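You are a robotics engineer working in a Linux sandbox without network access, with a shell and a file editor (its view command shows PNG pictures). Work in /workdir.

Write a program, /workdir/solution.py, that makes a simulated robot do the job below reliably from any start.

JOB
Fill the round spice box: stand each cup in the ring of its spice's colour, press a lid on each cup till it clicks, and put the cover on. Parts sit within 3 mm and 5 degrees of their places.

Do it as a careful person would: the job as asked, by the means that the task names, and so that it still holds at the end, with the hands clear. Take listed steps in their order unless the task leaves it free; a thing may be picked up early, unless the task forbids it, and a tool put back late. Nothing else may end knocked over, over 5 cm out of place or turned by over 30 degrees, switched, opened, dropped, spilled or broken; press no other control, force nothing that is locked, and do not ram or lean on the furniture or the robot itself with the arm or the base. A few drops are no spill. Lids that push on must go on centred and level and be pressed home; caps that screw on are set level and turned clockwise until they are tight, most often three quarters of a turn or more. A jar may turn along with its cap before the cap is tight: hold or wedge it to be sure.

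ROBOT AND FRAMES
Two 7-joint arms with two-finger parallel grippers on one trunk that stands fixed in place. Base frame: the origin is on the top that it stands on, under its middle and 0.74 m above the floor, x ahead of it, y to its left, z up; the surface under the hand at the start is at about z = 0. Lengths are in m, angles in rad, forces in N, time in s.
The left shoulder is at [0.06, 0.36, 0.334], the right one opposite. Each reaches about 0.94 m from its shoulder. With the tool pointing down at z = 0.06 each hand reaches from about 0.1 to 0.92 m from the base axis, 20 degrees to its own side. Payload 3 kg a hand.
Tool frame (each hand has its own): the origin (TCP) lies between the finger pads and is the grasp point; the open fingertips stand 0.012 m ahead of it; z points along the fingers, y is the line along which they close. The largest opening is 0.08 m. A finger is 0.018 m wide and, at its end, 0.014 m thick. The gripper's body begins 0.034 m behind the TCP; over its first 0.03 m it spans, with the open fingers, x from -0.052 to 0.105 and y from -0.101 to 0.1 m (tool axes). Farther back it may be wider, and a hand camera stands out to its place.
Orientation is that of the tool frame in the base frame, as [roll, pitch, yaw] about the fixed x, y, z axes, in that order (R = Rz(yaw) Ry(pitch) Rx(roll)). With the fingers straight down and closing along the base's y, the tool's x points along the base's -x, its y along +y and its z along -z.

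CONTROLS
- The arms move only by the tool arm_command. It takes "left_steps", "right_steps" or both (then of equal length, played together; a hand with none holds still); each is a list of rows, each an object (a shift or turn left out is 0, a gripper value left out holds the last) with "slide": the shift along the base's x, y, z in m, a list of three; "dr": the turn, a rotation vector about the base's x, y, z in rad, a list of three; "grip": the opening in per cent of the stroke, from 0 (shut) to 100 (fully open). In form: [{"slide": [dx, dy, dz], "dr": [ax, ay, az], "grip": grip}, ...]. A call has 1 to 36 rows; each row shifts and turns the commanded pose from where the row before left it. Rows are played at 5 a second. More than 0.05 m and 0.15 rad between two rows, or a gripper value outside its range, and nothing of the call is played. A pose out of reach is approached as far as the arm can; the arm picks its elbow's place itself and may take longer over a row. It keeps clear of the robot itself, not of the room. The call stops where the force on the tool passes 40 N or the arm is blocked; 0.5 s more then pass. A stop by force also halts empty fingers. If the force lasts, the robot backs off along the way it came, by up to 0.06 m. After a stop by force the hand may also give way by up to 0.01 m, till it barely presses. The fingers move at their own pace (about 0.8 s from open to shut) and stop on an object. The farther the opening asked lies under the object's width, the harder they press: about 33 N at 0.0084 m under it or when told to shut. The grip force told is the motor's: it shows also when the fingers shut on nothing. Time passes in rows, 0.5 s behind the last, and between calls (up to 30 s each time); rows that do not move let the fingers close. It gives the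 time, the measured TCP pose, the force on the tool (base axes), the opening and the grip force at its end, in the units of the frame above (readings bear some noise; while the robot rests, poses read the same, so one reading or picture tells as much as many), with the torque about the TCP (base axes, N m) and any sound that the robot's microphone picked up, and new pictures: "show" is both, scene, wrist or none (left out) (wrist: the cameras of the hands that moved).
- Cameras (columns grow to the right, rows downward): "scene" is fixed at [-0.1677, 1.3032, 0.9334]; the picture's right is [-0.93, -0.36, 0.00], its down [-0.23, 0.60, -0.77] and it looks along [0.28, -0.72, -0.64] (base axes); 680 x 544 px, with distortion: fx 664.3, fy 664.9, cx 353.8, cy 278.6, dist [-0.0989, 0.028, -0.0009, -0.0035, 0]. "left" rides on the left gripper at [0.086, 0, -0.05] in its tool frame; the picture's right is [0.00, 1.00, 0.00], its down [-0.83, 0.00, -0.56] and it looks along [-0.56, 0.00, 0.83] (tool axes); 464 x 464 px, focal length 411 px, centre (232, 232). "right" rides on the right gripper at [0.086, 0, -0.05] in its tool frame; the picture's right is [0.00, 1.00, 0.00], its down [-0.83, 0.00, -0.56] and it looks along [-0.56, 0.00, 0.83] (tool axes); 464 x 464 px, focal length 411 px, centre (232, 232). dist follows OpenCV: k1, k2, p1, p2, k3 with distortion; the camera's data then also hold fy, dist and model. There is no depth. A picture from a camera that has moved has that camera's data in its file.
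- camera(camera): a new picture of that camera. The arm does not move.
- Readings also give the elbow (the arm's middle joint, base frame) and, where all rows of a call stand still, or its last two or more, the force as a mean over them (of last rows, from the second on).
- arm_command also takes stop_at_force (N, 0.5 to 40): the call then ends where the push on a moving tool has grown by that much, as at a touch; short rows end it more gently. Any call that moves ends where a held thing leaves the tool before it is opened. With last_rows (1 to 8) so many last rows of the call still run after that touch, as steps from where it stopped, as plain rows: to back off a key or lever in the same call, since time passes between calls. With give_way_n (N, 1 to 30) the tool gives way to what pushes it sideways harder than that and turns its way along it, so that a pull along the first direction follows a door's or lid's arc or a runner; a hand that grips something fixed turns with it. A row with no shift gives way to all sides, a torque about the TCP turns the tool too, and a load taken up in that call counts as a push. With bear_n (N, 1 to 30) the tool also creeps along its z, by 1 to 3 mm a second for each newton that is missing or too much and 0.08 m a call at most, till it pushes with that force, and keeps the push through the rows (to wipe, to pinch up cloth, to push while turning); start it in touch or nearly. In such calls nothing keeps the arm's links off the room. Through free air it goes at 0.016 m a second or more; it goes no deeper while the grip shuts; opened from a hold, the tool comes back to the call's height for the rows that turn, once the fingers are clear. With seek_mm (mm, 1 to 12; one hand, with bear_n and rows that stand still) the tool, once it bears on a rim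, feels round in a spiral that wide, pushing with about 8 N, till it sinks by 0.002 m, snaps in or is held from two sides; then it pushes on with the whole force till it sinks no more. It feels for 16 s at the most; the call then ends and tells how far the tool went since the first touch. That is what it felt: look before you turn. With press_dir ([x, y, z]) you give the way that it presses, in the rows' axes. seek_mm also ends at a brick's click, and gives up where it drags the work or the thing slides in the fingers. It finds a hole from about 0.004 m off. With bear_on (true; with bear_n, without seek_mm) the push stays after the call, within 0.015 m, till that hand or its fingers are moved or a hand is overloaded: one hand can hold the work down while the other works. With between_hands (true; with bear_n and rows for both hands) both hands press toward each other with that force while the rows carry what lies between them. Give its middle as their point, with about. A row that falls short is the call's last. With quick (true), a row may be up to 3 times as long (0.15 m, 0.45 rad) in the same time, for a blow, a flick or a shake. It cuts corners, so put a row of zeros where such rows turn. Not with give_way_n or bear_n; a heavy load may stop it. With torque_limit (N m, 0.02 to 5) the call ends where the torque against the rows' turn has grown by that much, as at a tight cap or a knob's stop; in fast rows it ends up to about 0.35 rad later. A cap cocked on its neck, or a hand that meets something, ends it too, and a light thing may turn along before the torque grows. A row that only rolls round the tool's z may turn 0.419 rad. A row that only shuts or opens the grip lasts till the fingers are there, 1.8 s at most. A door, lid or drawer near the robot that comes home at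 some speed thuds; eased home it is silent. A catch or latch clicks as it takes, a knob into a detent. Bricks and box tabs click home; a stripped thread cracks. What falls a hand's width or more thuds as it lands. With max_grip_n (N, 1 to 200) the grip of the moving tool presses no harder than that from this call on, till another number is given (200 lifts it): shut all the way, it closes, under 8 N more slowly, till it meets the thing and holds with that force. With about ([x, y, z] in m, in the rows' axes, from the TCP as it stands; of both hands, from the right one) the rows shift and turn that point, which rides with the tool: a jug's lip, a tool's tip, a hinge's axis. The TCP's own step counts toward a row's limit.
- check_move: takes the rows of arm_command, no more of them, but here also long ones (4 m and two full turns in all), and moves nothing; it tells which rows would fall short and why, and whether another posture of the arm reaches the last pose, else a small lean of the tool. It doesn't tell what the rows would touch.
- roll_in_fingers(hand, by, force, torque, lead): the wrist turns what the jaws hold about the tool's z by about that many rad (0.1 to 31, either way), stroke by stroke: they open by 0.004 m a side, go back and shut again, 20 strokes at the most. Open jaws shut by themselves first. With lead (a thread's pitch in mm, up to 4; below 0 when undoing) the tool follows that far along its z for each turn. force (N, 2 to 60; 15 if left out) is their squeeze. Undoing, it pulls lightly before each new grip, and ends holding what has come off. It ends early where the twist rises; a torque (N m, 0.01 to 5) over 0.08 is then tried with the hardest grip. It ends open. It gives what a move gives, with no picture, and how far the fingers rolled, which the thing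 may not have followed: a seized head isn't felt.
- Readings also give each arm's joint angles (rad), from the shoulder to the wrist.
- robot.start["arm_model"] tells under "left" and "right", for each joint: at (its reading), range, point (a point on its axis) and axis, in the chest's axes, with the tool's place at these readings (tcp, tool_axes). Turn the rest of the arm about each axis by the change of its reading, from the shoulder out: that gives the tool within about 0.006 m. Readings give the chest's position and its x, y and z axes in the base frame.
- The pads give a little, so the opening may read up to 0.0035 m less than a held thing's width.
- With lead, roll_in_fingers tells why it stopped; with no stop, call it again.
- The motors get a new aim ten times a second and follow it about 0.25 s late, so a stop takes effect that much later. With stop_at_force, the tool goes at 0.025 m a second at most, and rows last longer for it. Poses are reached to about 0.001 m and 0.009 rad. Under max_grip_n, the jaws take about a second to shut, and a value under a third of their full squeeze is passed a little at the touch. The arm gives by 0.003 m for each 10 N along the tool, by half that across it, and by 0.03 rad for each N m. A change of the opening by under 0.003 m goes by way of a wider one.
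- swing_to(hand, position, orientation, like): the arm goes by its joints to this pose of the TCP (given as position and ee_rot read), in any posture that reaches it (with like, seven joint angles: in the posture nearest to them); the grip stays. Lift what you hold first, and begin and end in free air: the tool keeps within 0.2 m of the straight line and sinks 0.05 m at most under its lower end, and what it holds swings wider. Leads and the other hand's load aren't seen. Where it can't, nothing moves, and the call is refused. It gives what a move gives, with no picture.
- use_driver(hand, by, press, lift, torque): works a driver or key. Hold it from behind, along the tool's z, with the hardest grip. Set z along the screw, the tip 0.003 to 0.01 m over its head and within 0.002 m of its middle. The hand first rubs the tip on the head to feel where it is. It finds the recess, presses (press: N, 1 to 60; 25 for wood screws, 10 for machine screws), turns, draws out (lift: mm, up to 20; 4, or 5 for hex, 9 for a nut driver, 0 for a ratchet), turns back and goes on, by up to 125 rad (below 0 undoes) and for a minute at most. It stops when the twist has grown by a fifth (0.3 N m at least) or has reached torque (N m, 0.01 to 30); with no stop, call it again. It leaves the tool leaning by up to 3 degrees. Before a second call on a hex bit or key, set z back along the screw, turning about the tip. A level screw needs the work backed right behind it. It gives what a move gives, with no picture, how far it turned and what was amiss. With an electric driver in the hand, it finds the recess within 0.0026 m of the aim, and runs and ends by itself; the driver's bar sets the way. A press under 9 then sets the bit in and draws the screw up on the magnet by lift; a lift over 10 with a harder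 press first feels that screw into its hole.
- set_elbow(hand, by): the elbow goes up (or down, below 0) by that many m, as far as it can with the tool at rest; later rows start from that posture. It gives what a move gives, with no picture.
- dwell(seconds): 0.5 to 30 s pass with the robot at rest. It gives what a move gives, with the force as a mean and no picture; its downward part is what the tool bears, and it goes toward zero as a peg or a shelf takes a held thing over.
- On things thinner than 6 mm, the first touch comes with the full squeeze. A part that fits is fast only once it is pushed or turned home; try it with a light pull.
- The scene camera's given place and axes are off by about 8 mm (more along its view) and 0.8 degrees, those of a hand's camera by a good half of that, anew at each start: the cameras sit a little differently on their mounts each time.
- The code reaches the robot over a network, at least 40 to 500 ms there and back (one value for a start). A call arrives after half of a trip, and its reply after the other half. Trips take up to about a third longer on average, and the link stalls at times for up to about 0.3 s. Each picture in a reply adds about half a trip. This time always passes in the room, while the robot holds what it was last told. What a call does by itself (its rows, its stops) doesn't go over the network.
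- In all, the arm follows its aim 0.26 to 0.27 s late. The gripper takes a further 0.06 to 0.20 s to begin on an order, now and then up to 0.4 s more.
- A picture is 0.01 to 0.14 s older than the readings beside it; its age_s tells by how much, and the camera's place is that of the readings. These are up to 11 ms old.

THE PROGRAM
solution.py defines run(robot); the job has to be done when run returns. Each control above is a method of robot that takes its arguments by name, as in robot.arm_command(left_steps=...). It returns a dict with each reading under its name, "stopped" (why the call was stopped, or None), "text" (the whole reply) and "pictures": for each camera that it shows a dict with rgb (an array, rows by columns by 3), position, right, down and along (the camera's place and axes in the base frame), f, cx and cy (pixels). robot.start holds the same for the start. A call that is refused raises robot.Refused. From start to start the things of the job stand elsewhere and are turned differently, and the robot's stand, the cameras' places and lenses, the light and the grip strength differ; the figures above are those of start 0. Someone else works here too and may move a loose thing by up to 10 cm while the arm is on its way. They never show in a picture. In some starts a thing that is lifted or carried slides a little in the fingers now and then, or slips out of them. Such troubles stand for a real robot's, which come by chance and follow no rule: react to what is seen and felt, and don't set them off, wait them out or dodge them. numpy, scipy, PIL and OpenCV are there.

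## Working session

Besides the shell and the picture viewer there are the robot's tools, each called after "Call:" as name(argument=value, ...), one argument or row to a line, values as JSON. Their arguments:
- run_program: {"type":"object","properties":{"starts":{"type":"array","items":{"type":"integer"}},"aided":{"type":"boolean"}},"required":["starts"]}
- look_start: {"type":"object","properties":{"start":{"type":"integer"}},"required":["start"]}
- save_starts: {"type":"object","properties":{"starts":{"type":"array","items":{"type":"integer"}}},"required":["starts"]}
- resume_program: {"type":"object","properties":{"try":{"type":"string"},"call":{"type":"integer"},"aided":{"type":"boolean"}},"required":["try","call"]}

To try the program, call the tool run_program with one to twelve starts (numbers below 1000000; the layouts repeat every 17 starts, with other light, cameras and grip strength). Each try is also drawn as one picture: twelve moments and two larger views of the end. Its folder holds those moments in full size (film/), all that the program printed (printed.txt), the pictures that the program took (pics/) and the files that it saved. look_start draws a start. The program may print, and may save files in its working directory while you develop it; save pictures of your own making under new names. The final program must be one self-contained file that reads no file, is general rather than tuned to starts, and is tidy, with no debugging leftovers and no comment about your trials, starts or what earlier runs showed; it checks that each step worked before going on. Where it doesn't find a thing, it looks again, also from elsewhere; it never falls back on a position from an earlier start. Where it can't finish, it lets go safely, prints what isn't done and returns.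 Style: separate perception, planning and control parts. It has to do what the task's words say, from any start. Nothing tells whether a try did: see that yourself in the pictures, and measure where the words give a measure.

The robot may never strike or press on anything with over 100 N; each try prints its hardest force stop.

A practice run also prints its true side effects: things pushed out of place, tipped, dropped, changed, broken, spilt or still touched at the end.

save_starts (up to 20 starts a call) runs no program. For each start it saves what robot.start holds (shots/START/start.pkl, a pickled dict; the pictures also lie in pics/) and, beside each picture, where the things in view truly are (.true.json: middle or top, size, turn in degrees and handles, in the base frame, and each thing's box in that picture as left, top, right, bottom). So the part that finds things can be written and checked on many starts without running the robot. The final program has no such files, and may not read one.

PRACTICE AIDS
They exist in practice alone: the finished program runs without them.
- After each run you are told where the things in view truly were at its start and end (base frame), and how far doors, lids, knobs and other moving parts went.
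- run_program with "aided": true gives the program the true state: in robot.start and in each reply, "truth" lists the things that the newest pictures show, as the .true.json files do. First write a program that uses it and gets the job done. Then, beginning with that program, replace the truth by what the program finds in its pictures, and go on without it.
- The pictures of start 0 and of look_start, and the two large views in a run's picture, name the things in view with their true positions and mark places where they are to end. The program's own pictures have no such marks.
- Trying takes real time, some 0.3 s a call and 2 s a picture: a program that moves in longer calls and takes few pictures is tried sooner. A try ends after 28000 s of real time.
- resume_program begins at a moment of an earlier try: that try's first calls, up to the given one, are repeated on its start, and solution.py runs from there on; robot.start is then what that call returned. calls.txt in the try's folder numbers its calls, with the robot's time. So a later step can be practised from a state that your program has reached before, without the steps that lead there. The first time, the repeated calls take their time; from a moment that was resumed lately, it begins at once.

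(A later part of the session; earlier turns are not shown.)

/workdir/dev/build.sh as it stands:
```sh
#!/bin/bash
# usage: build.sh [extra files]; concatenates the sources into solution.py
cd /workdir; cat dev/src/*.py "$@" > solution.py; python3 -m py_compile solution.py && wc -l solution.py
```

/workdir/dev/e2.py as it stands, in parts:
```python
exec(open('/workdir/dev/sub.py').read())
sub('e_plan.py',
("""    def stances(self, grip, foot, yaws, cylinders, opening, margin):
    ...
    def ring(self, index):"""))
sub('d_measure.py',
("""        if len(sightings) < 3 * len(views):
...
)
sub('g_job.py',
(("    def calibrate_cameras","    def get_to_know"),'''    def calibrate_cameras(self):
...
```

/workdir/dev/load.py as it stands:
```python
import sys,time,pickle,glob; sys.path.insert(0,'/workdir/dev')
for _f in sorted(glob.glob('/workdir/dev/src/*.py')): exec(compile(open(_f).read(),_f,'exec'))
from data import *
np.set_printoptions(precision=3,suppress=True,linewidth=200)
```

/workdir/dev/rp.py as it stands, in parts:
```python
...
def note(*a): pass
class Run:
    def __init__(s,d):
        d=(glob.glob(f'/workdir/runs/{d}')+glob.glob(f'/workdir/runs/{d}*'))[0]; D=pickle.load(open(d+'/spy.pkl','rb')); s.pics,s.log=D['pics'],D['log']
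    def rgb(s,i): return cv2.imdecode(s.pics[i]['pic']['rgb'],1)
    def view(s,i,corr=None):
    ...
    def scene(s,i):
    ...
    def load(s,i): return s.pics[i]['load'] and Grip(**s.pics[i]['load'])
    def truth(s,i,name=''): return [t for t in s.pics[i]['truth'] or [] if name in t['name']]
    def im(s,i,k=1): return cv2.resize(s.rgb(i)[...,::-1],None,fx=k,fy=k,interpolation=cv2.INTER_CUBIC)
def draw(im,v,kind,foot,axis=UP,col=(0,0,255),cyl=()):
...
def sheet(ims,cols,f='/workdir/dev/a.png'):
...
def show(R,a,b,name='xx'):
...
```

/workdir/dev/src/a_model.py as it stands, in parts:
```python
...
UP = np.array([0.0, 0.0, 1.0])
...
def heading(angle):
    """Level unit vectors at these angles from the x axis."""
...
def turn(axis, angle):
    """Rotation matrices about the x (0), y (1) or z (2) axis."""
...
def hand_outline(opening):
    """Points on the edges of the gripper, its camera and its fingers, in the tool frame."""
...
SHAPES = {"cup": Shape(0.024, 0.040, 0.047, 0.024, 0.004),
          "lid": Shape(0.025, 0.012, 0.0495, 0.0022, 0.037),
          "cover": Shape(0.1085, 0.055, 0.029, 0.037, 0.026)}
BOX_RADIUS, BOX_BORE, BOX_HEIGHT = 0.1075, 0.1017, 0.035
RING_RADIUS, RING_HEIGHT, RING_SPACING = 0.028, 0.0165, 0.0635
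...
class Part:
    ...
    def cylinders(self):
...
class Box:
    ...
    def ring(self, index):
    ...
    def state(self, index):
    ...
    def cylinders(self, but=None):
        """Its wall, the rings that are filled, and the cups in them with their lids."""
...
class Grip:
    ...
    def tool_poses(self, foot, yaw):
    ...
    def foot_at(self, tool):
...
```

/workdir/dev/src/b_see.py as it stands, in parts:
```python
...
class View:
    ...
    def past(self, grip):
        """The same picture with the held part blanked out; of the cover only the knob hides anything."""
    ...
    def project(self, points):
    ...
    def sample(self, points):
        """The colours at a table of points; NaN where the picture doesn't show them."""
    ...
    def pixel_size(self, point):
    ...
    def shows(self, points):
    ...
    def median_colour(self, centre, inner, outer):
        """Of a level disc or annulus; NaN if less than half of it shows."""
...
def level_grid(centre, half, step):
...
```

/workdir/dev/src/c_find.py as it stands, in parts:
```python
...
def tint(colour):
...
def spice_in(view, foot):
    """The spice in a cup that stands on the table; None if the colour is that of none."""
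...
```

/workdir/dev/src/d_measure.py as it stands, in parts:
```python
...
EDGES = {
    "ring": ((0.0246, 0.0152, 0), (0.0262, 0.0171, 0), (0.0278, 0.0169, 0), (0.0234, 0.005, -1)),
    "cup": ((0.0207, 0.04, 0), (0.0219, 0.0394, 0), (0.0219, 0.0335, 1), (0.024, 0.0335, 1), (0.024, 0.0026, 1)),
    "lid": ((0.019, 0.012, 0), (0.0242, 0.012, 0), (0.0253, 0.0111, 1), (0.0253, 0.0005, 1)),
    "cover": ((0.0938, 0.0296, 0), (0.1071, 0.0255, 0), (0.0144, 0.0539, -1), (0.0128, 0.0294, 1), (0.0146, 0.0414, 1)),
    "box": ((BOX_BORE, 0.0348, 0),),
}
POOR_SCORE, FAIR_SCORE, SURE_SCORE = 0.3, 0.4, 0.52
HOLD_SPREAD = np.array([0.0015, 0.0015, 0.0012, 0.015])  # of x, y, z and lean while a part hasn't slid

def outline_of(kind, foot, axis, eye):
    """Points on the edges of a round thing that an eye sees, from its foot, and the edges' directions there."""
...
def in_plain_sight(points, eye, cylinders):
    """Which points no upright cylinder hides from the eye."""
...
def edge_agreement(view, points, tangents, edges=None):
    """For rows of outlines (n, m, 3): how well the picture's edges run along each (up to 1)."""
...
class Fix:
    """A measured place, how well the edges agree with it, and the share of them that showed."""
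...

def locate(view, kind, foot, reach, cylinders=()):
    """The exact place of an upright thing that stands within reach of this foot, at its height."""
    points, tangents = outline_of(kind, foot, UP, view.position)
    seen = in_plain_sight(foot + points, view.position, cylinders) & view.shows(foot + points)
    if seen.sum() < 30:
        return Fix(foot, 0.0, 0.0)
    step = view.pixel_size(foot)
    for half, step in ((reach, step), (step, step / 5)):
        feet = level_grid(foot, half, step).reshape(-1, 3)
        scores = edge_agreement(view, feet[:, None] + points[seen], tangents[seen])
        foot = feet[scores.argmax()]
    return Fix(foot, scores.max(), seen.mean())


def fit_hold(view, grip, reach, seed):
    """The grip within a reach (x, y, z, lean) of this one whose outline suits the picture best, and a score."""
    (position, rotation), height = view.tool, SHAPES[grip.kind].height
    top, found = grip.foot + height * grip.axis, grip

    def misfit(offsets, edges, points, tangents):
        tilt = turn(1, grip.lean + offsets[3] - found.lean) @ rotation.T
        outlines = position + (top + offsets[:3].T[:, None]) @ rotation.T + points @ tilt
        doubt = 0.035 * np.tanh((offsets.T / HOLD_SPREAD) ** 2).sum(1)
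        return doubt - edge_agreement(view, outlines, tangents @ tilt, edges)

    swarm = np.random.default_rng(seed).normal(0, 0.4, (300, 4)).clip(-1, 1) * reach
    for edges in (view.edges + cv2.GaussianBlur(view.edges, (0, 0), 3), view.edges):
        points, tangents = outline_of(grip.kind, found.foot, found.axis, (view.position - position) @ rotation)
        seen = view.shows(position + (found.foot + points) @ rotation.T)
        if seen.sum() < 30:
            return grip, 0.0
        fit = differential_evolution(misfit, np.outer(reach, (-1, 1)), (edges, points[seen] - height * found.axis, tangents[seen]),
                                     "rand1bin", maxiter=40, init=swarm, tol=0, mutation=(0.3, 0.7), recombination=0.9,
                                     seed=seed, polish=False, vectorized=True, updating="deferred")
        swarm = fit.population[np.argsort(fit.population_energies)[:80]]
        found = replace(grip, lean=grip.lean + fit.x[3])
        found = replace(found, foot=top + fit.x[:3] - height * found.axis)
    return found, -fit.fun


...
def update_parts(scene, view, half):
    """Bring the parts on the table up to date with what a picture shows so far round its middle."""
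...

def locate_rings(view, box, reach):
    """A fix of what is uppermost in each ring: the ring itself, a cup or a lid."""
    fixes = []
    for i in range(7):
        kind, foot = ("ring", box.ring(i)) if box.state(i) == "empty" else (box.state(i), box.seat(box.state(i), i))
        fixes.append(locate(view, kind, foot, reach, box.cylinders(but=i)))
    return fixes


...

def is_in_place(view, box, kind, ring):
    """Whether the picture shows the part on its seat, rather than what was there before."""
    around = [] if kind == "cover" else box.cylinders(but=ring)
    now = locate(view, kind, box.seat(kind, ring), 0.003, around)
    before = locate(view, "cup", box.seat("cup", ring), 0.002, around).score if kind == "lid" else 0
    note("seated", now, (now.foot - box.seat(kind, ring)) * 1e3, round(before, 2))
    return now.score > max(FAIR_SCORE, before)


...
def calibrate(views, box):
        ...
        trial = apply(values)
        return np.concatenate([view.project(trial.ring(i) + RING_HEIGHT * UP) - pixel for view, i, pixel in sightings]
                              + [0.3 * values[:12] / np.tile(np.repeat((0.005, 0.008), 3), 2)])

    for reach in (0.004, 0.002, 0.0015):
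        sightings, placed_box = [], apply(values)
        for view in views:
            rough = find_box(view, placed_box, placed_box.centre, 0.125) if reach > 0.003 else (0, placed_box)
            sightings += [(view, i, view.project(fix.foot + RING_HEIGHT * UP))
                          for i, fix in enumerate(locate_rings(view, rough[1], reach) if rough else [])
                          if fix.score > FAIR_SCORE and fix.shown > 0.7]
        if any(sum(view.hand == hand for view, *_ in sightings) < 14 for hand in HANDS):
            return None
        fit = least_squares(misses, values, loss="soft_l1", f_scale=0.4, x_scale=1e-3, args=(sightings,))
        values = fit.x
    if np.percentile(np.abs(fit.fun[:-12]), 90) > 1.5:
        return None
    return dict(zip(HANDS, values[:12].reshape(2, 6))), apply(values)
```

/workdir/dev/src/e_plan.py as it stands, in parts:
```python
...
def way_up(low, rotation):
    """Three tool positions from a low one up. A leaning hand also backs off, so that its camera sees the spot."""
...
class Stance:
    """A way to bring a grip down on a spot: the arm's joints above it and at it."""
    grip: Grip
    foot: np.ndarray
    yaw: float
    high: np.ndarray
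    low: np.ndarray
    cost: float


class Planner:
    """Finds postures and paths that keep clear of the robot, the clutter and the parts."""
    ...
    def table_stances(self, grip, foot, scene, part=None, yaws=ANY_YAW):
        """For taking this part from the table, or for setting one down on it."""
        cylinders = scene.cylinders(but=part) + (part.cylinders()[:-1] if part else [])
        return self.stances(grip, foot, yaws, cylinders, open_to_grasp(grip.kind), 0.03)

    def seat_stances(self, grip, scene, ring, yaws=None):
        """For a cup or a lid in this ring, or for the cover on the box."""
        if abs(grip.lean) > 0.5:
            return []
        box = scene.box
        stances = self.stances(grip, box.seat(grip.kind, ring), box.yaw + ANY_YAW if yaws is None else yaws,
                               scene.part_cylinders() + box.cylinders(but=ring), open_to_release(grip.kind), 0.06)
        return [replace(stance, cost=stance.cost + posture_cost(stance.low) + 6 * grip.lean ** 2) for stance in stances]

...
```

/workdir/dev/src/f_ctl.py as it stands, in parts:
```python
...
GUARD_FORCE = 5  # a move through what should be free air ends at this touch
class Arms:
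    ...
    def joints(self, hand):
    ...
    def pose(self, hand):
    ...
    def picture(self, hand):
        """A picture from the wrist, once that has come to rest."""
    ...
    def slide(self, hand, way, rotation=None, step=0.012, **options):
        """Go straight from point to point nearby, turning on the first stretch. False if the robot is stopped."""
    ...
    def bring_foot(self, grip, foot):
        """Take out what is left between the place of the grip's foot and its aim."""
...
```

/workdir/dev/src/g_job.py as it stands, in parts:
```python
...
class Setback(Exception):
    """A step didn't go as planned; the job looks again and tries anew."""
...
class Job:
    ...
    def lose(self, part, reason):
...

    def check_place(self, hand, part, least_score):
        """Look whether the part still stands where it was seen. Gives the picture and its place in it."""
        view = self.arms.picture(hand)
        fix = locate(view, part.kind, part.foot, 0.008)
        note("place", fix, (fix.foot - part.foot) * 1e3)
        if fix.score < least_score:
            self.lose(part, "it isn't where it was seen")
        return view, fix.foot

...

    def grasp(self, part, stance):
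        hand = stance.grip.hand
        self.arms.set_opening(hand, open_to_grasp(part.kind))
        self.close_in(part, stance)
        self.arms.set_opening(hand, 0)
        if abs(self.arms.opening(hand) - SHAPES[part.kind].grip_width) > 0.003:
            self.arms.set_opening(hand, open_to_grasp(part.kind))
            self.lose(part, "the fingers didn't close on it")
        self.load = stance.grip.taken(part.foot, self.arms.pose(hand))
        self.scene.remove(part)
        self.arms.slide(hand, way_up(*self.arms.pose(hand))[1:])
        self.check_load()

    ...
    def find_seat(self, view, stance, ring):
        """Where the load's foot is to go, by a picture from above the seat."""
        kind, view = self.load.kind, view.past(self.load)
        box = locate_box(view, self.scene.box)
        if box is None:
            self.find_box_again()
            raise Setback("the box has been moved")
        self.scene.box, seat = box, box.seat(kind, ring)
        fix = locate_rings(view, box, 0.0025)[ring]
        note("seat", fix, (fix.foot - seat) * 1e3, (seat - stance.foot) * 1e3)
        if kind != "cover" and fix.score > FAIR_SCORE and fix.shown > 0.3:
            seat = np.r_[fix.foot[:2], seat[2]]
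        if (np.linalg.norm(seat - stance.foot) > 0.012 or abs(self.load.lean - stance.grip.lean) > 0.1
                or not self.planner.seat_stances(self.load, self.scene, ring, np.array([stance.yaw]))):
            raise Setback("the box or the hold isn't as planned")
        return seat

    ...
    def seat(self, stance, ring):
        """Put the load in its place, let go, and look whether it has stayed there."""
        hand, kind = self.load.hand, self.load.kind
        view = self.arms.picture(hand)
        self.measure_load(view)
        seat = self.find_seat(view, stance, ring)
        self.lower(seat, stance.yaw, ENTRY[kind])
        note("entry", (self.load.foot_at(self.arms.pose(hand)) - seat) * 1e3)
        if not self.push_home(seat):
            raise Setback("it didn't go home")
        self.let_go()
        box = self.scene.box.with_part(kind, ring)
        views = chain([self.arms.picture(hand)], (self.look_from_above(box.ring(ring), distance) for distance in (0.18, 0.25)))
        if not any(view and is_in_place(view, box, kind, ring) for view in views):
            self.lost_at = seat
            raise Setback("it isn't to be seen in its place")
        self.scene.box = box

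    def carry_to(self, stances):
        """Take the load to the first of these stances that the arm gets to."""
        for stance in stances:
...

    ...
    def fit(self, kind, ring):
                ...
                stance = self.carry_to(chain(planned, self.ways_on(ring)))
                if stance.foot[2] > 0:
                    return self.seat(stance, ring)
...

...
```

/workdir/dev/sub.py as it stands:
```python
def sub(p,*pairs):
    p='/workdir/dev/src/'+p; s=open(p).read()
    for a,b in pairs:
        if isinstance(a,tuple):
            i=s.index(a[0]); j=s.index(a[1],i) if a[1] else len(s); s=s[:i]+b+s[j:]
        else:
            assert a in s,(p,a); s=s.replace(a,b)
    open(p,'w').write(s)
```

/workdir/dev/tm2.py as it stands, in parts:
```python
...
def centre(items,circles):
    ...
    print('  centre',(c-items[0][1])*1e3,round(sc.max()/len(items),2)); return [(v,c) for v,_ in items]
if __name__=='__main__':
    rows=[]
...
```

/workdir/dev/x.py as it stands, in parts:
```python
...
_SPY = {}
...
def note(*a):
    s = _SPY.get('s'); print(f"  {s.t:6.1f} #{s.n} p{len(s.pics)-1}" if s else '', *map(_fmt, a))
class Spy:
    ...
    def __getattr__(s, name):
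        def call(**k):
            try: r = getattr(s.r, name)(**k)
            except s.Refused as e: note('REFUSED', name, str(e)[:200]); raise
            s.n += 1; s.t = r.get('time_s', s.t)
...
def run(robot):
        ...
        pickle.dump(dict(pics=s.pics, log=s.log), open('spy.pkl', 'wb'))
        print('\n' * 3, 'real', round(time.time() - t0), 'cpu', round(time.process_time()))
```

```bash
cd /workdir; sed -n '86,123p' runs/018_start5/printed.txt | cut -c1-200; cat > dev/t1.py <<'E'
exec(open('/workdir/dev/rp.py').read())
R=Run('018_start5'); show(R,378,391,'lid'); show(R,540,545,'lid')
print([t for t in R.truth(104) if t['centre'][2]>0.02 and 'lid' in t['name']])
ims=[R.im(75),R.im(76),R.im(104)]
sheet(ims,3)
E
python3 dev/t1.py | cut -c1-420
```

```text
   657.0 #338 p66 seated fix(0.3335,0.5028 s0.70 v0.84) [ 0.   -0.54  0.  ] 0
   657.0 #338 p66 take  lid(0.465,0.212 t4.8) [left lean 0.15 yaw 4.32 at [0.465, 0.212, 0.0] c0.1 m0.46] [left lean 0.15 yaw 6.80 at [0.333, 0.44, 0.037] c2.7 m0.19]
   670.8 #343 p67 place fix(0.4636,0.2117 s0.81 v1.00) [-1.1  -0.76  0.  ]
   675.0 #346 p68 place fix(0.4636,0.2116 s0.80 v1.00) [ 0.   -0.07  0.  ]
   679.0 #349 p69 place fix(0.4635,0.2114 s0.77 v1.00) [-0.12 -0.29  0.  ]
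   680.9 #350 p69 at grasp [ 0.06  0.23 -0.01]
   688.8 #353 p69 REFUSED swing_to it found no way there; nothing moved
   697.3 #358 p70 held [ 0.45 -0.33 -0.21] -0.001 0.69
   697.3 #358 p70 seat fix(0.3339,0.4401 s0.50 v0.84) [  0.8   0.6 -33. ] [ 0.03 -0.35  0.  ]
   702.5 #359 p70 entry [ 0.04  0.23 10.98]
   705.7 #360 p70 pushed [0.16 0.34 0.47] True [-0.2, 0.2, 1.3] True
   711.7 #364 p71 seated fix(0.3335,0.4396 s0.62 v1.00) [0.43 0.09 0.  ] 0.33
   711.7 #364 p71 take  lid(0.270,0.225 t3.6) [left lean 0.45 yaw 5.50 at [0.27, 0.225, 0.0] c0.5 m0.24] [left lean 0.45 yaw 6.67 at [0.278, 0.472, 0.037] c3.0 m0.27]
   721.5 #369 p72 place fix(0.2704,0.2247 s0.66 v1.00) [0.36 0.09 0.  ]
   725.7 #372 p73 place fix(0.2705,0.2245 s0.69 v1.00) [ 0.07 -0.15  0.  ]
   729.5 #375 p74 place fix(0.2708,0.2241 s0.71 v0.96) [ 0.42 -0.54  0.  ]
   731.3 #376 p74 at grasp [ 0.43 -0.26 -0.13]
   739.0 #381 p75 held [-0.14 -0.2  -0.06] 0.001 0.66
   739.0 #381 p75 seat fix(0.2745,0.4695 s0.46 v0.76) [ -2.   0. -33.] [-1.83 -2.04  0.  ]
   744.1 #382 p75 entry [ 0.03  0.08 11.37]
   746.8 #383 p75 pushed [1.33 0.28 2.67] False [0.6, -0.1, 2.1] True
   749.7 #385 p75 pushed [ 0.19 -0.02  2.78] False [0.8, 0.1, 1.9] True
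   751.2 #386 p75 pushed [-0.01  0.18  2.78] False [0.2, -0.8, 1.7] True
   753.4 #387 p75 pushed [-0.24 -0.06  0.98] False [0.0, 0.9, 2.2] True
lid: it didn't go home
   759.6 #391 p76 held [-0.77 -0.01 -3.16] 0.263 0.63
   759.6 #391 p76 seat fix(0.2780,0.4714 s0.48 v0.76) [  1.9   1.9 -33. ] [-0.32 -0.03  0.  ]
lid: the box or the hold isn't as planned
lid: there is no way on with it
lid: there is no way on with it
lid: there is no way on with it
lid: there is no way on with it
lid: there is no way on with it
putting it aside: there is no way on with it
putting it aside: there is no way on with it
putting it aside: there is no way on with it
   778.6 #395 p76 take  lid(0.173,0.615 t2.6) [left lean 0.45 yaw 0.79 at [0.173, 0.615, 0.0] c0.4 m0.37] [left lean 0.45 yaw 6.85 at [0.279, 0.406, 0.037] c3.3 m0.21]
   785.2 #399 p77 place fix(0.1742,0.6155 s0.74 v1.00) [1.16 0.36 0.  ]
378 arm_c left 735.3 7 [ 0.016 -0.017  0.075] [0.2887, 0.2063, 0.0921] [3.138, -0.455, 2.353] [0.0, -0.3, -0.2] 0.0497 [2.295, 0.52, -1.484, 2.775, 0.606, 0.93, -0.607]   [([0.286, 0.209, 0.081], 0)]
379 swing left 737.8  None [0.3019, 0.4816, 0.1287] [3.138, -0.454, -2.756] [-0.3, 0.1, 1.0] 0.0497 [1.346, 1.196, -1.588, 2.721, 1.025, 1.51, -0.89]   [([0.333, 0.44, 0.043], 0), ([0.298, 0.48, 0.118], 0)]
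380 dwell
381 camera
382 arm_c left 744.1 6 [-0.025 -0.011 -0.064] [0.2769, 0.4709, 0.065] [-3.136, -0.448, -2.751] [0.4, -0.6, 0.6] 0.0497 [1.319, 1.176, -1.372, 2.784, 1.222, 1.389, -0.92]   [([0.333, 0.44, 0.043], 0), ([0.273, 0.469, 0.054], 1)]
383 arm_c left 746.8 12 [ 0.     0.    -0.017] [0.2782, 0.4711, 0.0563] [-3.136, -0.448, -2.751] [0.6, -0.1, 2.1] 0.0497 [1.3, 1.173, -1.339, 2.773, 1.243, 1.374, -0.922] stopped in row 10 (left hand): the force on the tool changed by as muc  [([0.333, 0.44, 0.043], 0), ([0.275, 0.47, 0.046], 14)]
384 arm_c left 748.0 2 [-0.001 -0.     0.001] [0.2765, 0.4705, 0.0573] [-3.136, -0.448, -2.751] [1.2, 0.6, 2.3] 0.0497 [1.306, 1.171, -1.342, 2.779, 1.241, 1.374, -0.922]   [([0.333, 0.44, 0.043], 0), ([0.273, 0.469, 0.047], 14)]
385 arm_c left 749.7 6 [ 0.     0.    -0.009] [0.2771, 0.4708, 0.0564] [-3.137, -0.45, -2.751] [0.8, 0.1, 1.9] 0.0497 [1.302, 1.169, -1.339, 2.777, 1.241, 1.37, -0.922] stopped in row 5 (left hand): the force on the tool changed by as much  [([0.333, 0.44, 0.043], 0), ([0.274, 0.469, 0.046], 15)]
386 arm_c left 751.2 6 [ 0.     0.    -0.009] [0.2769, 0.471, 0.0564] [-3.137, -0.45, -2.751] [0.2, -0.8, 1.7] 0.0497 [1.3, 1.166, -1.339, 2.777, 1.239, 1.367, -0.922] stopped in row 4 (left hand): the force on the tool changed by as much  [([0.333, 0.44, 0.043], 0), ([0.274, 0.47, 0.046], 15)]
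387 arm_c left 753.4 8 [ 0.     0.    -0.011] [0.2767, 0.4707, 0.0546] [-3.141, -0.45, -2.752] [0.0, 0.9, 2.2] 0.0497 [1.3, 1.162, -1.332, 2.777, 1.243, 1.356, -0.918] stopped in row 7 (left hand): the force on the tool changed by as much  [([0.333, 0.44, 0.043], 0), ([0.273, 0.469, 0.046], 15)]
388 arm_c left 757.3 7 [0.021 0.009 0.075] [0.2969, 0.4793, 0.1297] [-3.14, -0.452, -2.752] [-0.6, -0.5, 0.1] 0.0497 [1.365, 1.161, -1.602, 2.742, 1.009, 1.485, -0.876]   [([0.333, 0.44, 0.043], 0), ([0.294, 0.478, 0.121], 15)]
389 swing left 758.4  None [0.3, 0.4805, 0.1282] [3.138, -0.456, -2.711] [-0.3, -0.8, 0.5] 0.0497 [1.335, 1.264, -1.587, 2.719, 1.063, 1.578, -0.887]   [([0.333, 0.44, 0.043], 0), ([0.297, 0.479, 0.119], 15)]
390 dwell
391 camera
540 dwell
541 camera
542 arm_c left 1047.5 6 [-0.008 -0.005 -0.064] [0.3342, 0.503, 0.0706] [-3.138, -0.14, -2.63] [-0.3, 0.8, 0.1] 0.0489 [-2.248, 1.049, 1.396, 2.779, -1.396, 1.103, 0.922] stopped in row 6 (left hand): the force on the tool changed by as much  [([0.333, 0.377, 0.043], 0), ([0.333, 0.441, 0.043], 0), ([0.387, 0.408, 0.043], 0), ([0.298, 0.48, 0.05], 0), ([0.278, 0.409, 0.043], 0), ([0.334, 0.503, 0.061], 2), ([0.388, 0.
543 arm_c left 1051.2 7 [0.006 0.004 0.075] [0.3396, 0.507, 0.1462] [-3.138, -0.14, -2.63] [0.2, 0.1, 0.6] 0.0489 [-2.389, 1.065, 1.7, 2.789, -1.15, 1.23, 0.834]   [([0.333, 0.441, 0.043], 0), ([0.387, 0.408, 0.043], 0), ([0.298, 0.48, 0.05], 0), ([0.278, 0.409, 0.043], 0), ([0.339, 0.507, 0.136], 2), ([0.388, 0.471, 0.043], 0)]
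544 swing left 1055.7  None [0.4617, 0.5123, 0.1792] [3.136, -0.14, 3.105] [0.5, -0.5, -0.5] 0.0489 [-2.056, 0.236, 1.691, 2.515, -0.4, 0.829, -0.087]   [([0.461, 0.513, 0.169], 2)]
545 swing left 1061.2  None [0.467, 0.2585, 0.0906] [-3.138, -0.138, 2.882] [-0.9, 0.0, 0.4] 0.0489 [-0.538, 0.246, 0.73, 2.56, -0.323, 0.559, 0.215]   [([0.466, 0.259, 0.081], 2)]
[{'name': 'cup lid', 'centre': [0.333, 0.377, 0.043], 'size': [0.05, 0.05, 0.012], 'yaw': 34.0, 'tilt': 0, 'foot_top_z': [0.037, 0.049]}, {'name': 'cup lid', 'centre': [0.333, 0.441, 0.043], 'size': [0.05, 0.05, 0.012], 'yaw': -15.0, 'tilt': 0, 'foot_top_z': [0.037, 0.049]}, {'name': 'cup lid', 'centre': [0.387, 0.408, 0.043], 'size': [0.05, 0.05, 0.012], 'yaw': -128.0, 'tilt': 0, 'foot_top_z': [0.037, 0.049]}, {'nam
```

View /workdir/dev/a.png

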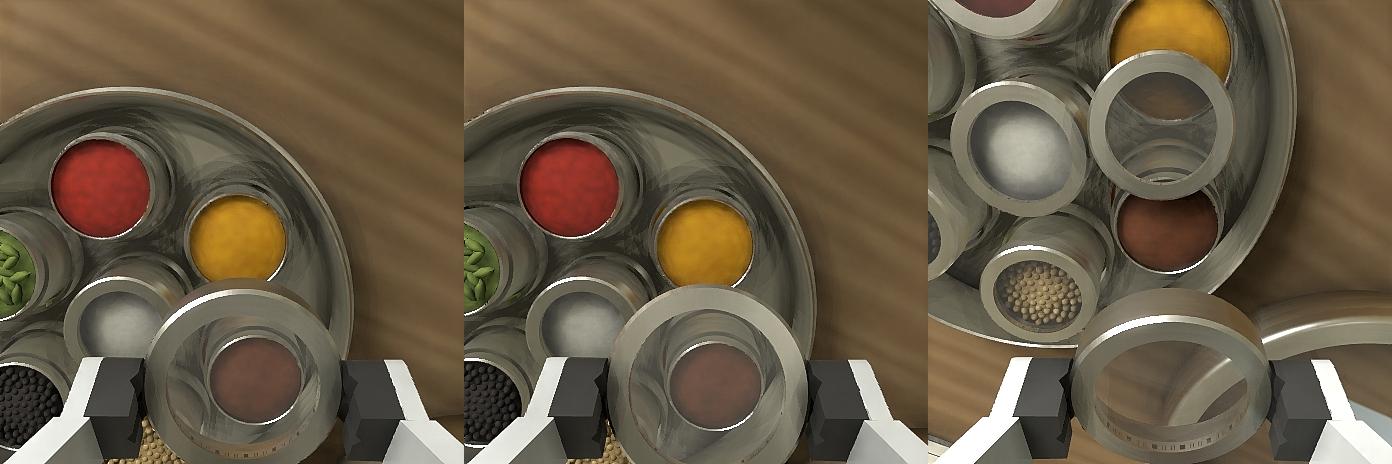

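```bash
cd /workdir; cat > dev/t3.py <<'E'
exec(open('/workdir/dev/rp.py').read())
import re
def lid_cases(runs):
    for d in runs:
        R=Run(d); txt=open(glob.glob(f'/workdir/runs/{d}')[0]+'/printed.txt').read()
        for m in re.finditer(r'p(\d+) (seat|seated) fix',txt):
            i=int(m.group(1)); ld=R.load(i); sc=R.scene(i)
            if m.group(2)=='seat' and ld: yield d,R,i,ld,sc
def true_cups(R,i,box):
    out={}
    for t in R.truth(i,' cup'):
        if t['name'].endswith('cup') and abs(t['centre'][2]-0.024)<0.002:
            r=box.spices.index(t['name'].split()[0]); out[r]=np.r_[t['centre'][:2],0.004]
    return out
RUNS=['017_start0','018_start5','018_start13','018_start3','018_start1']
if __name__=='__main__':
  errs=[];bad=[]
  for d,R,i,ld,sc in lid_cases(RUNS):
    v=R.view(i).past(ld); box=sc.box
    for r,f in true_cups(R,i,box).items():
        if box.state(r)!='cup': continue
        fx=locate(v,'cup',f,0.004,box.cylinders(but=r)); 
        if fx.shown>0.3:
            e=np.linalg.norm(fx.foot-f)*1e3; errs.append((e,fx.score)); 
            if e>1.5: bad.append((d,i,r,box.spices[r],round(e,1),round(fx.score,2),round(fx.shown,2)))
  errs=np.array(errs); print(len(errs),np.percentile(errs[:,0],[50,90,95,99]),np.percentile(errs[:,1],[1,5,50])); print(*bad,sep='\n')
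  R=Run('018_start5'); v=R.view(75).past(R.load(75)); box=R.scene(75).box; im=R.im(75,3)
  for r,f in true_cups(R,75,box).items():
      if box.state(r)=='cup': draw(im,v,'cup',f,col=(0,255,0),cyl=box.cylinders(but=r))
  cv2.imwrite('dev/a.png',im[250:1000,:1100])
E
python3 dev/t3.py
```

```text
146 [0.635 1.088 1.358 1.746] [0.423 0.457 0.574]
('018_start5', 75, 1, 'turmeric', np.float64(3.8), np.float64(0.46), np.float64(0.73))
('018_start13', 61, 1, 'chilli', np.float64(1.7), np.float64(0.56), np.float64(0.85))
('018_start13', 61, 2, 'cardamom', np.float64(1.8), np.float64(0.59), np.float64(0.31))
('018_start13', 61, 5, 'cinnamon', np.float64(1.5), np.float64(0.57), np.float64(0.85))
```

View /workdir/dev/a.png

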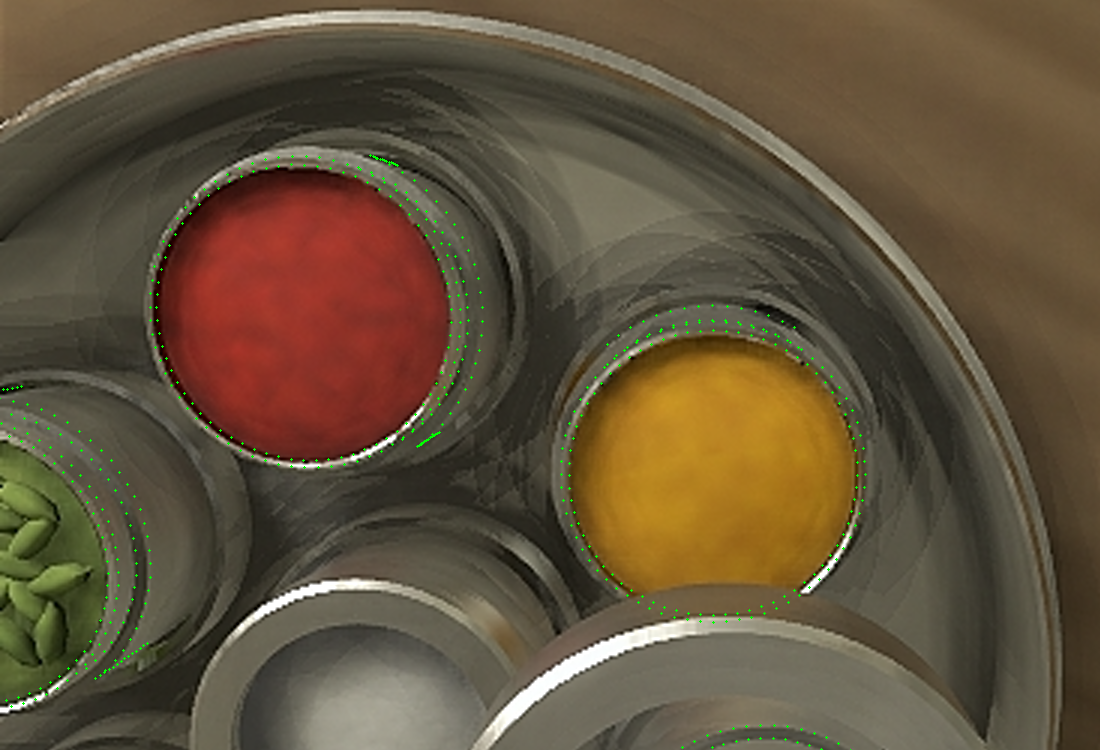

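```bash
cd /workdir; cat > dev/e3.py <<'E'
exec(open('/workdir/dev/sub.py').read())
sub('d_measure.py',
(("def locate(view","def fit_hold"),'''def agreement_map(view, kind, foot, reach, step, cylinders):
    """A grid of feet round this one, how well an upright thing on each suits the picture, and how much of it shows."""
    points, tangents = outline_of(kind, foot, UP, view.position)
    seen = in_plain_sight(foot + points, view.position, cylinders) & view.shows(foot + points)
    feet = level_grid(foot, reach, step)
    if seen.sum() < 30:
        return feet, np.zeros(feet.shape[:2]), 0.0
    return feet, edge_agreement(view, feet.reshape(-1, 1, 3) + points[seen], tangents[seen]).reshape(feet.shape[:2]), seen.mean()


def locate(view, kind, foot, reach, cylinders=()):
    """The exact place of an upright thing that stands within reach of this foot, at its height."""
    step = view.pixel_size(foot)
    for half, step in ((reach, step), (step, step / 5)):
        feet, scores, shown = agreement_map(view, kind, foot, half, step, cylinders)
        foot = feet.reshape(-1, 3)[scores.argmax()] if shown else foot
    return Fix(foot, scores.max(), shown)


'''),
(("def locate_rings","def is_in_place"),'''def box_outlines(box):
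    """What is uppermost in each ring (the ring itself, a cup or a lid) and the wall: kind, foot and what may hide it."""
    return [("ring", box.ring(i), box.cylinders(but=i)) if box.state(i) == "empty"
            else (box.state(i), box.seat(box.state(i), i), box.cylinders(but=i)) for i in range(7)
            ] + [("box", box.centre, box.cylinders()[1:])]


def best_box_nearby(view, box):
    """The box shifted and turned a little, so that all its edges together suit the picture best."""
    step, reach, yaws = 0.0005, 0.005, np.linspace(-0.05, 0.05, 15)
    shifts, votes = level_grid(np.zeros(3), reach, step), 0
    for kind, foot, around in box_outlines(box):
        feet, scores, shown = agreement_map(view, kind, foot, reach + 0.0035, step, around)
        cells = (box.centre + (turn(2, yaws) @ (foot - box.centre))[:, None, None] + shifts - feet[0, 0]) / step
        votes = votes + shown * ndimage.map_coordinates(cv2.GaussianBlur(scores, (3, 3), 0.6), [cells[..., 1], cells[..., 0]], order=1)
    votes = votes - 8 * (np.linalg.norm(shifts, axis=2) + RING_SPACING * np.abs(yaws)[:, None, None])
    yaw, *cell = np.unravel_index(votes.argmax(), votes.shape)
    return replace(box, centre=box.centre + shifts[tuple(cell)], yaw=box.yaw + yaws[yaw])


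def confirm_box(view, box):
    """The box where a close picture shows it; None if it isn't about at its place."""
    box = best_box_nearby(view, box)
    fixes = [locate(view, kind, foot, 0.0008, around) for kind, foot, around in box_outlines(box)]
    weights = np.array([fix.shown if fix.shown > 0.25 else 0 for fix in fixes])
    good = weights * [fix.score > FAIR_SCORE for fix in fixes]
    if good.sum() < max(0.5, 0.6 * weights.sum()):
        return None
    shift = np.average([fix.foot - foot for fix, (_, foot, _) in zip(fixes, box_outlines(box))], 0, good)
    return replace(box, centre=box.centre + shift)


def locate_seat(view, box, kind, ring):
    """Where a part's foot belongs, by the ring or the cup that it goes onto if that shows well."""
    seat = box.seat(kind, ring)
    below, foot, around = box_outlines(box)[ring]
    fix = locate(view, below, foot, 0.0008, around)
    note("seat", fix, (fix.foot - foot) * 1e3)
    return np.r_[fix.foot[:2], seat[2]] if kind != "cover" and fix.score > FAIR_SCORE and fix.shown > 0.3 else seat


'''),
("""            sightings += [(view, i, view.project(fix.foot + RING_HEIGHT * UP))
                          for i, fix in enumerate(locate_rings(view, rough[1], reach) if rough else [])
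                          if fix.score > FAIR_SCORE and fix.shown > 0.7]
""","""            fixes = [locate(view, kind, foot, reach, around) for kind, foot, around in (box_outlines(rough[1])[:7] if rough else [])]
            sightings += [(view, i, view.project(fix.foot + RING_HEIGHT * UP))
                          for i, fix in enumerate(fixes) if fix.score > FAIR_SCORE and fix.shown > 0.7]
"""),
("POOR_SCORE, FAIR_SCORE, SURE_SCORE = 0.3,","POOR_SCORE, FAIR_SCORE, SURE_SCORE = 0.2,"),
)
E
python3 dev/e3.py; cat > dev/t4.py <<'E'
exec(open('/workdir/dev/t3.py').read().split("if __name__")[0])
E_=[];t0=time.time()
for d,R,i,ld,sc in lid_cases(RUNS):
    v=R.view(i).past(ld); box=sc.box; tb=R.truth(i,'round')[0]['centre']
    for trial in range(2):
        b=box if trial==0 else replace(box,centre=box.centre+np.r_[np.random.uniform(-.003,.003,2),0],yaw=box.yaw+np.random.uniform(-.03,.03))
        nb=confirm_box(v,b)
        if nb is None: print('none',d,i); continue
        e=np.linalg.norm(nb.centre[:2]-tb[:2])*1e3; es=0
        if ld.kind=='lid':
            tc=true_cups(R,i,box); r=min(tc,key=lambda r:np.linalg.norm(tc[r]-way_up(np.zeros(3),v.tool[1])[2]*-1-ld.foot_at(v.tool)+np.array([0,0,.033])))
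            es=np.linalg.norm((locate_seat(v,nb,'lid',r)-tc[r])[:2])*1e3
        E_.append((e,es,abs(nb.yaw-box.yaw)*63.5,trial))
        if e>1.3 or es>1.3: print(d,i,ld.kind,trial,round(e,1),round(es,1))
E_=np.array(E_); print(len(E_),time.time()-t0); print(np.percentile(E_[:,:3],[50,90,100],axis=0))
E
python3 dev/t4.py
```

```text
018_start5 76 lid 0 1.2 1.6
none 018_start5 80
none 018_start5 80
018_start13 56 cup 0 1.4 0
018_start13 61 cup 0 1.6 0
018_start13 61 cup 1 1.6 0
018_start3 89 lid 0 1.9 0.4
018_start3 89 lid 1 1.7 0.5
142 80.29900050163269
[[0.565 0.    0.072]
 [1.138 0.739 0.657]
 [1.935 1.582 3.218]]
```

```bash
cd /workdir; cat > dev/t5.py <<'E'
exec(open('/workdir/dev/t3.py').read().split("if __name__")[0])
ims=[]
for d,i in (('018_start5',80),('018_start3',89),('018_start13',61)):
    R=Run(d); ld=R.load(i); v=R.view(i).past(ld); box=R.scene(i).box; b=best_box_nearby(v,box); im=R.im(i,1)
    print(d,box.centre,b.centre,b.yaw-box.yaw,R.truth(i,'round')[0]['centre'],[(round(f.score,2),round(f.shown,2)) for f in [locate(v,k,f,0.0008,a) for k,f,a in box_outlines(b)]])
    for k,f,a in box_outlines(b): draw(im,v,k,f,col=(0,255,0),cyl=a)
    ims.append(im)
sheet(ims,3)
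E
python3 dev/t5.py | sed 's/np.float..//g'
```

```text
018_start5 [0.332 0.44  0.   ] [0.331 0.439 0.   ] -0.014285714285714235 [0.333, 0.44, 0.018] [((0.0), 0.0), ((0.38), (0.49)), ((0.37), (0.74)), ((0.56), (0.54)), ((0.0), 0.0), ((0.0), 0.0), ((0.0), 0.0), ((0.58), (0.48))]
018_start3 [0.338 0.335 0.   ] [0.34  0.335 0.   ] 0.02857142857142847 [0.338, 0.335, 0.018] [((0.24), (0.42)), ((0.0), 0.0), ((0.0), 0.0), ((0.78), (0.74)), ((0.67), (0.84)), ((0.34), (0.56)), ((0.0), 0.0), ((0.43), (0.28))]
018_start13 [0.328 0.454 0.   ] [0.328 0.454 0.   ] 0.0 [0.329, 0.453, 0.018] [((0.55), (0.88)), ((0.56), (0.85)), ((0.58), (0.33)), ((0.0), 0.0), ((0.59), (0.34)), ((0.57), (0.85)), ((0.66), (0.68)), ((0.74), (0.23))]
```

View /workdir/dev/a.png

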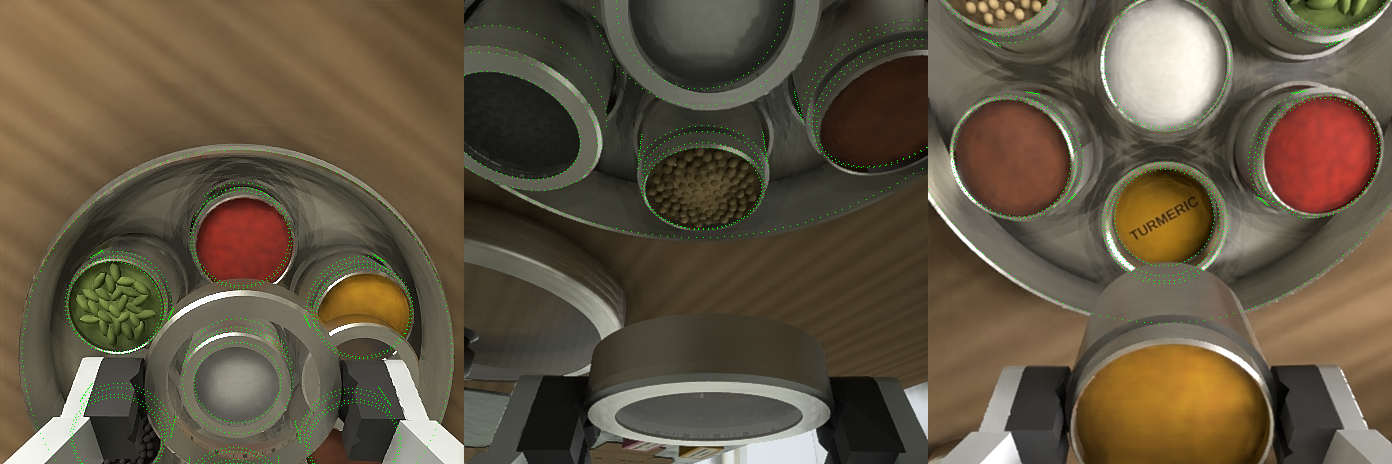

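```bash
cd /workdir; cat > dev/e4.py <<'E'
exec(open('/workdir/dev/sub.py').read())
sub('d_measure.py',
("votes - 8 * (","votes - 40 * ("),
(("    weights = np.array([fix.shown if fix.shown > 0.25","def locate_seat"),'''    weights = np.array([fix.shown if fix.shown > 0.25 else 0 for fix in fixes])
    if weights.sum() < 0.5 or np.average([fix.score for fix in fixes], 0, weights) < FAIR_SCORE:
        return None
    shift = np.average([fix.foot - foot for fix, (_, foot, _) in zip(fixes, box_outlines(box))], 0, weights)
    return replace(box, centre=box.centre + shift)


'''))
sub('e_plan.py',
("""    cost: float

""","""    cost: float
    on_box: bool = False

"""),
("""        cylinders = scene.cylinders(but=part) + (part.cylinders()[:-1] if part else [])
""","""        cylinders = scene.cylinders(but=part) + (part.cylinders()[:-1] if part else [])
        fingertips = ((hand_outline(0) - grip.foot) @ grip.axis).min()
        foot = np.r_[foot[:2], max(foot[2], 0.0015 - fingertips)]
"""),
("+ 6 * grip.lean ** 2) for stance in stances]","+ 6 * grip.lean ** 2, on_box=True)\n                for stance in stances]"),
)
sub('g_job.py',
("if stance.foot[2] > 0:","if stance.on_box:"),
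(("    def check_place","    def grasp("),'''    def check_place(self, hand, part, reach, least_score):
        """Look whether the part still stands where it was seen. Gives the picture and the part's place in it."""
        view = self.arms.picture(hand)
        fix = locate(view, part.kind, part.foot, reach)
        note("place", fix, (fix.foot - part.foot) * 1e3)
        if fix.score < least_score:
            self.lose(part, "it isn't where it was seen")
        return view, fix.foot

    def close_in(self, part, stance):
        """Bring the open fingers down round a part, with a look at each stage of the way."""
        grip, hand = stance.grip, stance.grip.hand
        view, part.foot = self.check_place(hand, part, 0.008, FAIR_SCORE)
        update_parts(self.scene, view, 0.15)
        if part.kind == "cup" and spice_in(view, part.foot) not in (part.spice, None):
            self.lose(part, "it holds another spice")
        if (np.linalg.norm(part.foot - stance.foot) > 0.012
                or not self.planner.table_stances(grip, part.foot, self.scene, part, np.array([stance.yaw]))):
            raise Setback("things aren't placed as they were")
        low, rotation = grip.tool_poses(part.foot + 0.004 * UP, stance.yaw)
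        for point, least_score in zip(way_up(low, rotation)[1::-1], (0.33, POOR_SCORE)):
            if not self.arms.slide(hand, [point], rotation, stop_at_force=GUARD_FORCE):
                self.lose(part, "the fingers met something on the way down")
            self.check_place(hand, part, 0.002, least_score)
        self.arms.bring_foot(grip, part.foot)
        note("at grasp", (grip.foot_at(self.arms.pose(hand)) - part.foot) * 1e3)

'''),
(("        self.scene.box, seat = box, box.seat(kind, ring)","        if (np.linalg.norm(seat - stance.foot)"),'''        self.scene.box, seat = box, locate_seat(view, box, kind, ring)
        note("box", (seat - stance.foot) * 1e3)
'''),
)
s=open('/workdir/dev/x.py').read()
s=s.replace("""s = _SPY.get('s'); print(f"  {s.t:6.1f} #{s.n} p{len(s.pics)-1}" if s else '', *map(_fmt, a))""",
"""s = _SPY.get('s'); _print(f"  {s.t:6.1f} #{s.n} p{len(s.pics)-1}" if s else '', *map(_fmt, a), file=_LOG, flush=True)
_LOG, _print = open('notes.txt', 'w'), print
def print(*a): _print(*a); _print(*a, file=_LOG, flush=True)""")
s=s.replace("note('REFUSED', name, str(e)[:200])","note('REFUSED', name, str(e)[:200], k, _SPY['job'].arms.joints('left').tolist(), _SPY['job'].arms.joints('right').tolist())")
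s=s.replace("print('\\n' * 3, 'real'","print('real'")
open('/workdir/dev/x.py','w').write(s)
E
python3 dev/e4.py; python3 dev/t4.py; dev/build.sh dev/x.py
```

```text
018_start5 76 lid 0 1.9 4.7
018_start5 80 lid 0 1.7 3.0
018_start5 80 lid 1 2.4 0.3
018_start5 114 lid 1 0.1 2.1
018_start13 51 cup 1 1.3 0
018_start13 56 cup 0 1.4 0
018_start13 56 cup 1 1.4 0
018_start13 61 cup 0 1.6 0
018_start13 61 cup 1 1.6 0
144 70.30809712409973
[[0.54  0.    0.057]
 [1.135 0.738 0.713]
 [2.352 4.677 1.466]]
1651 solution.py
```

```bash
cd /workdir; cat > dev/t6.py <<'E'
exec(open('/workdir/dev/t3.py').read().split("if __name__")[0])
cases=[]
for d,R,i,ld,sc in lid_cases(RUNS):
    v=R.view(i).past(ld); box=sc.box
    for r,f in true_cups(R,i,box).items():
        if box.state(r)=='cup': cases.append((d,i,r,v,box,f))
base=EDGES['cup']
V={'base':base,'rim2':base+(base[0],),'rim3':base+(base[0],)*2,'rimonly':base[:2],'ring':base+((0.0278,0.0129,1),),'ring2':base+(base[0],(0.0278,0.0129,1),(0.0262,0.0131,1)),
   'ring3':base+(base[0],base[0],(0.0278,0.0129,0)), 'noshoulder':(base[0],base[0],base[1],base[3])}
for name,e in V.items():
    EDGES['cup']=e; M=[]
    for d,i,r,v,box,f in cases:
        feet,s,sh=agreement_map(v,'cup',f,0.005,0.0004,box.cylinders(but=r))
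        if sh<0.3: continue
        dist=np.linalg.norm(feet-f,axis=2); k=np.where(dist<0.0014,s,-1).argmax(); pk=feet.reshape(-1,3)[k]
        M.append((s.ravel()[k],s.ravel()[k]-s[np.linalg.norm(feet-pk,axis=2)>0.0018].max(),np.linalg.norm(pk-f)*1e3))
    M=np.array(M); print(name,len(M),'score',np.percentile(M[:,0],[0,5,50]),'margin',np.percentile(M[:,1],[0,1,5,50]),'err',np.percentile(M[:,2],[50,90]))
E
python3 dev/t6.py
```

```text
base 146 score [0.363 0.425 0.553] margin [-0.069 -0.002  0.049  0.168] err [0.566 1.131]
rim2 145 score [0.369 0.45  0.591] margin [-0.103  0.032  0.07   0.199] err [0.566 1.131]
rim3 144 score [0.387 0.48  0.621] margin [0.016 0.043 0.071 0.216] err [0.566 1.131]
rimonly 141 score [0.375 0.422 0.541] margin [-0.004  0.004  0.032  0.129] err [0.566 1.131]
ring 146 score [0.359 0.415 0.533] margin [-0.027 -0.004  0.046  0.15 ] err [0.566 1.131]
ring2 144 score [0.36  0.436 0.553] margin [0.003 0.028 0.056 0.164] err [0.566 1.131]
ring3 144 score [0.348 0.429 0.559] margin [-0.041  0.025  0.062  0.183] err [0.566 1.131]
noshoulder 145 score [0.371 0.447 0.587] margin [-0.127  0.012  0.053  0.182] err [0.566 1.131]
```

```bash
cd /workdir; cat > dev/t7.py <<'E'
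exec(open('/workdir/dev/t6.py').read().split("V={")[0])
EDGES['cup']=base+(base[0],)*2
def disc(v,feet,f,cyl):
    c0=tint(v.median_colour(f+0.04*UP,0.002,0.014))
    out=0
    for r,sg in ((0.0192,1),(0.0218,-1)):
        pts=r*heading(np.arange(60)*np.pi/30)+0.04*UP
        seen=in_plain_sight(f+pts,v.position,cyl)&v.shows(f+pts)
        d=((tint(v.sample(feet.reshape(-1,1,3)+pts[seen]))-c0)*[1,1,.3]); d=np.linalg.norm(d,axis=2)
        out=out+sg*np.nanmean(1/(1+(d/(0.1+0.25*np.linalg.norm(c0[:2])))**2),1)
    return np.nan_to_num(out).reshape(feet.shape[:2])
import warnings; warnings.simplefilter('ignore')
for w in (0,0.3,0.6,1):
    M=[]
    for d,i,r,v,box,f in cases:
        feet,s,sh=agreement_map(v,'cup',f,0.005,0.0004,box.cylinders(but=r))
        if sh<0.3: continue
        s=s+w*disc(v,feet,f,box.cylinders(but=r))
        dist=np.linalg.norm(feet-f,axis=2); k=np.where(dist<0.0014,s,-1).argmax(); pk=feet.reshape(-1,3)[k]
        M.append((s.ravel()[k],s.ravel()[k]-s[np.linalg.norm(feet-pk,axis=2)>0.0018].max(),np.linalg.norm(pk-f)*1e3))
    M=np.array(M); print(w,len(M),'score',np.percentile(M[:,0],[0,5,50]),'margin',np.percentile(M[:,1],[0,1,5,50]),'err',np.percentile(M[:,2],[50,90]))
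E
python3 dev/t7.py
```

```text
0 144 score [0.387 0.48  0.621] margin [0.016 0.043 0.071 0.216] err [0.566 1.131]
0.3 144 score [0.363 0.513 0.75 ] margin [-0.085 -0.024  0.026  0.28 ] err [0.566 1.179]
0.6 144 score [0.339 0.542 0.881] margin [-0.21  -0.147 -0.047  0.334] err [0.566 1.2  ]
1 144 score [0.306 0.568 1.06 ] margin [-0.371 -0.276 -0.097  0.388] err [0.566 1.245]
```

```bash
cd /workdir; cat > dev/e5.py <<'E'
exec(open('/workdir/dev/sub.py').read())
sub('d_measure.py',
("""    "box": ((BOX_BORE, 0.0348, 0),),
}
""","""    "box": ((BOX_BORE, 0.0348, 0),),
}
EDGES["seated cup"] = EDGES["cup"] + 2 * EDGES["cup"][:1]  # the rim counts most: the ring's edges resemble the others
"""),
("""    return [("ring", box.ring(i), box.cylinders(but=i)) if box.state(i) == "empty"
            else (box.state(i), box.seat(box.state(i), i), box.cylinders(but=i)) for i in range(7)
            ] + [("box", box.centre, box.cylinders()[1:])]
""","""    uppermost = {"empty": ("ring", 0), "cup": ("seated cup", SHAPES["cup"].seat), "lid": ("lid", SHAPES["lid"].seat)}
    rings = [(uppermost[box.state(i)], box.ring(i), box.cylinders(but=i)) for i in range(7)]
    return [(kind, ring + height * UP, around) for (kind, height), ring, around in rings] + [("box", box.centre, box.cylinders()[1:])]
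"""))
sub('g_job.py',
(("        if not any(view and is_in_place","    def carry_to"),'''        view = next((view for view in views if view and is_in_place(view, box, kind, ring)), None)
        if view is None:
            self.lost_at = seat
            raise Setback("it isn't to be seen in its place")
        self.scene.box = confirm_box(view, box) or box

'''))
E
python3 dev/e5.py; python3 dev/t4.py; dev/build.sh dev/x.py
```

```text
017_start0 85 lid 1 1.5 0.7
018_start5 80 lid 0 2.4 4.5
018_start5 80 lid 1 2.5 4.5
018_start13 56 cup 0 1.4 0
018_start13 61 cup 0 1.6 0
018_start13 61 cup 1 1.6 0
144 85.42657208442688
[[0.575 0.    0.063]
 [1.165 0.738 0.694]
 [2.502 4.491 3.175]]
1653 solution.py
```

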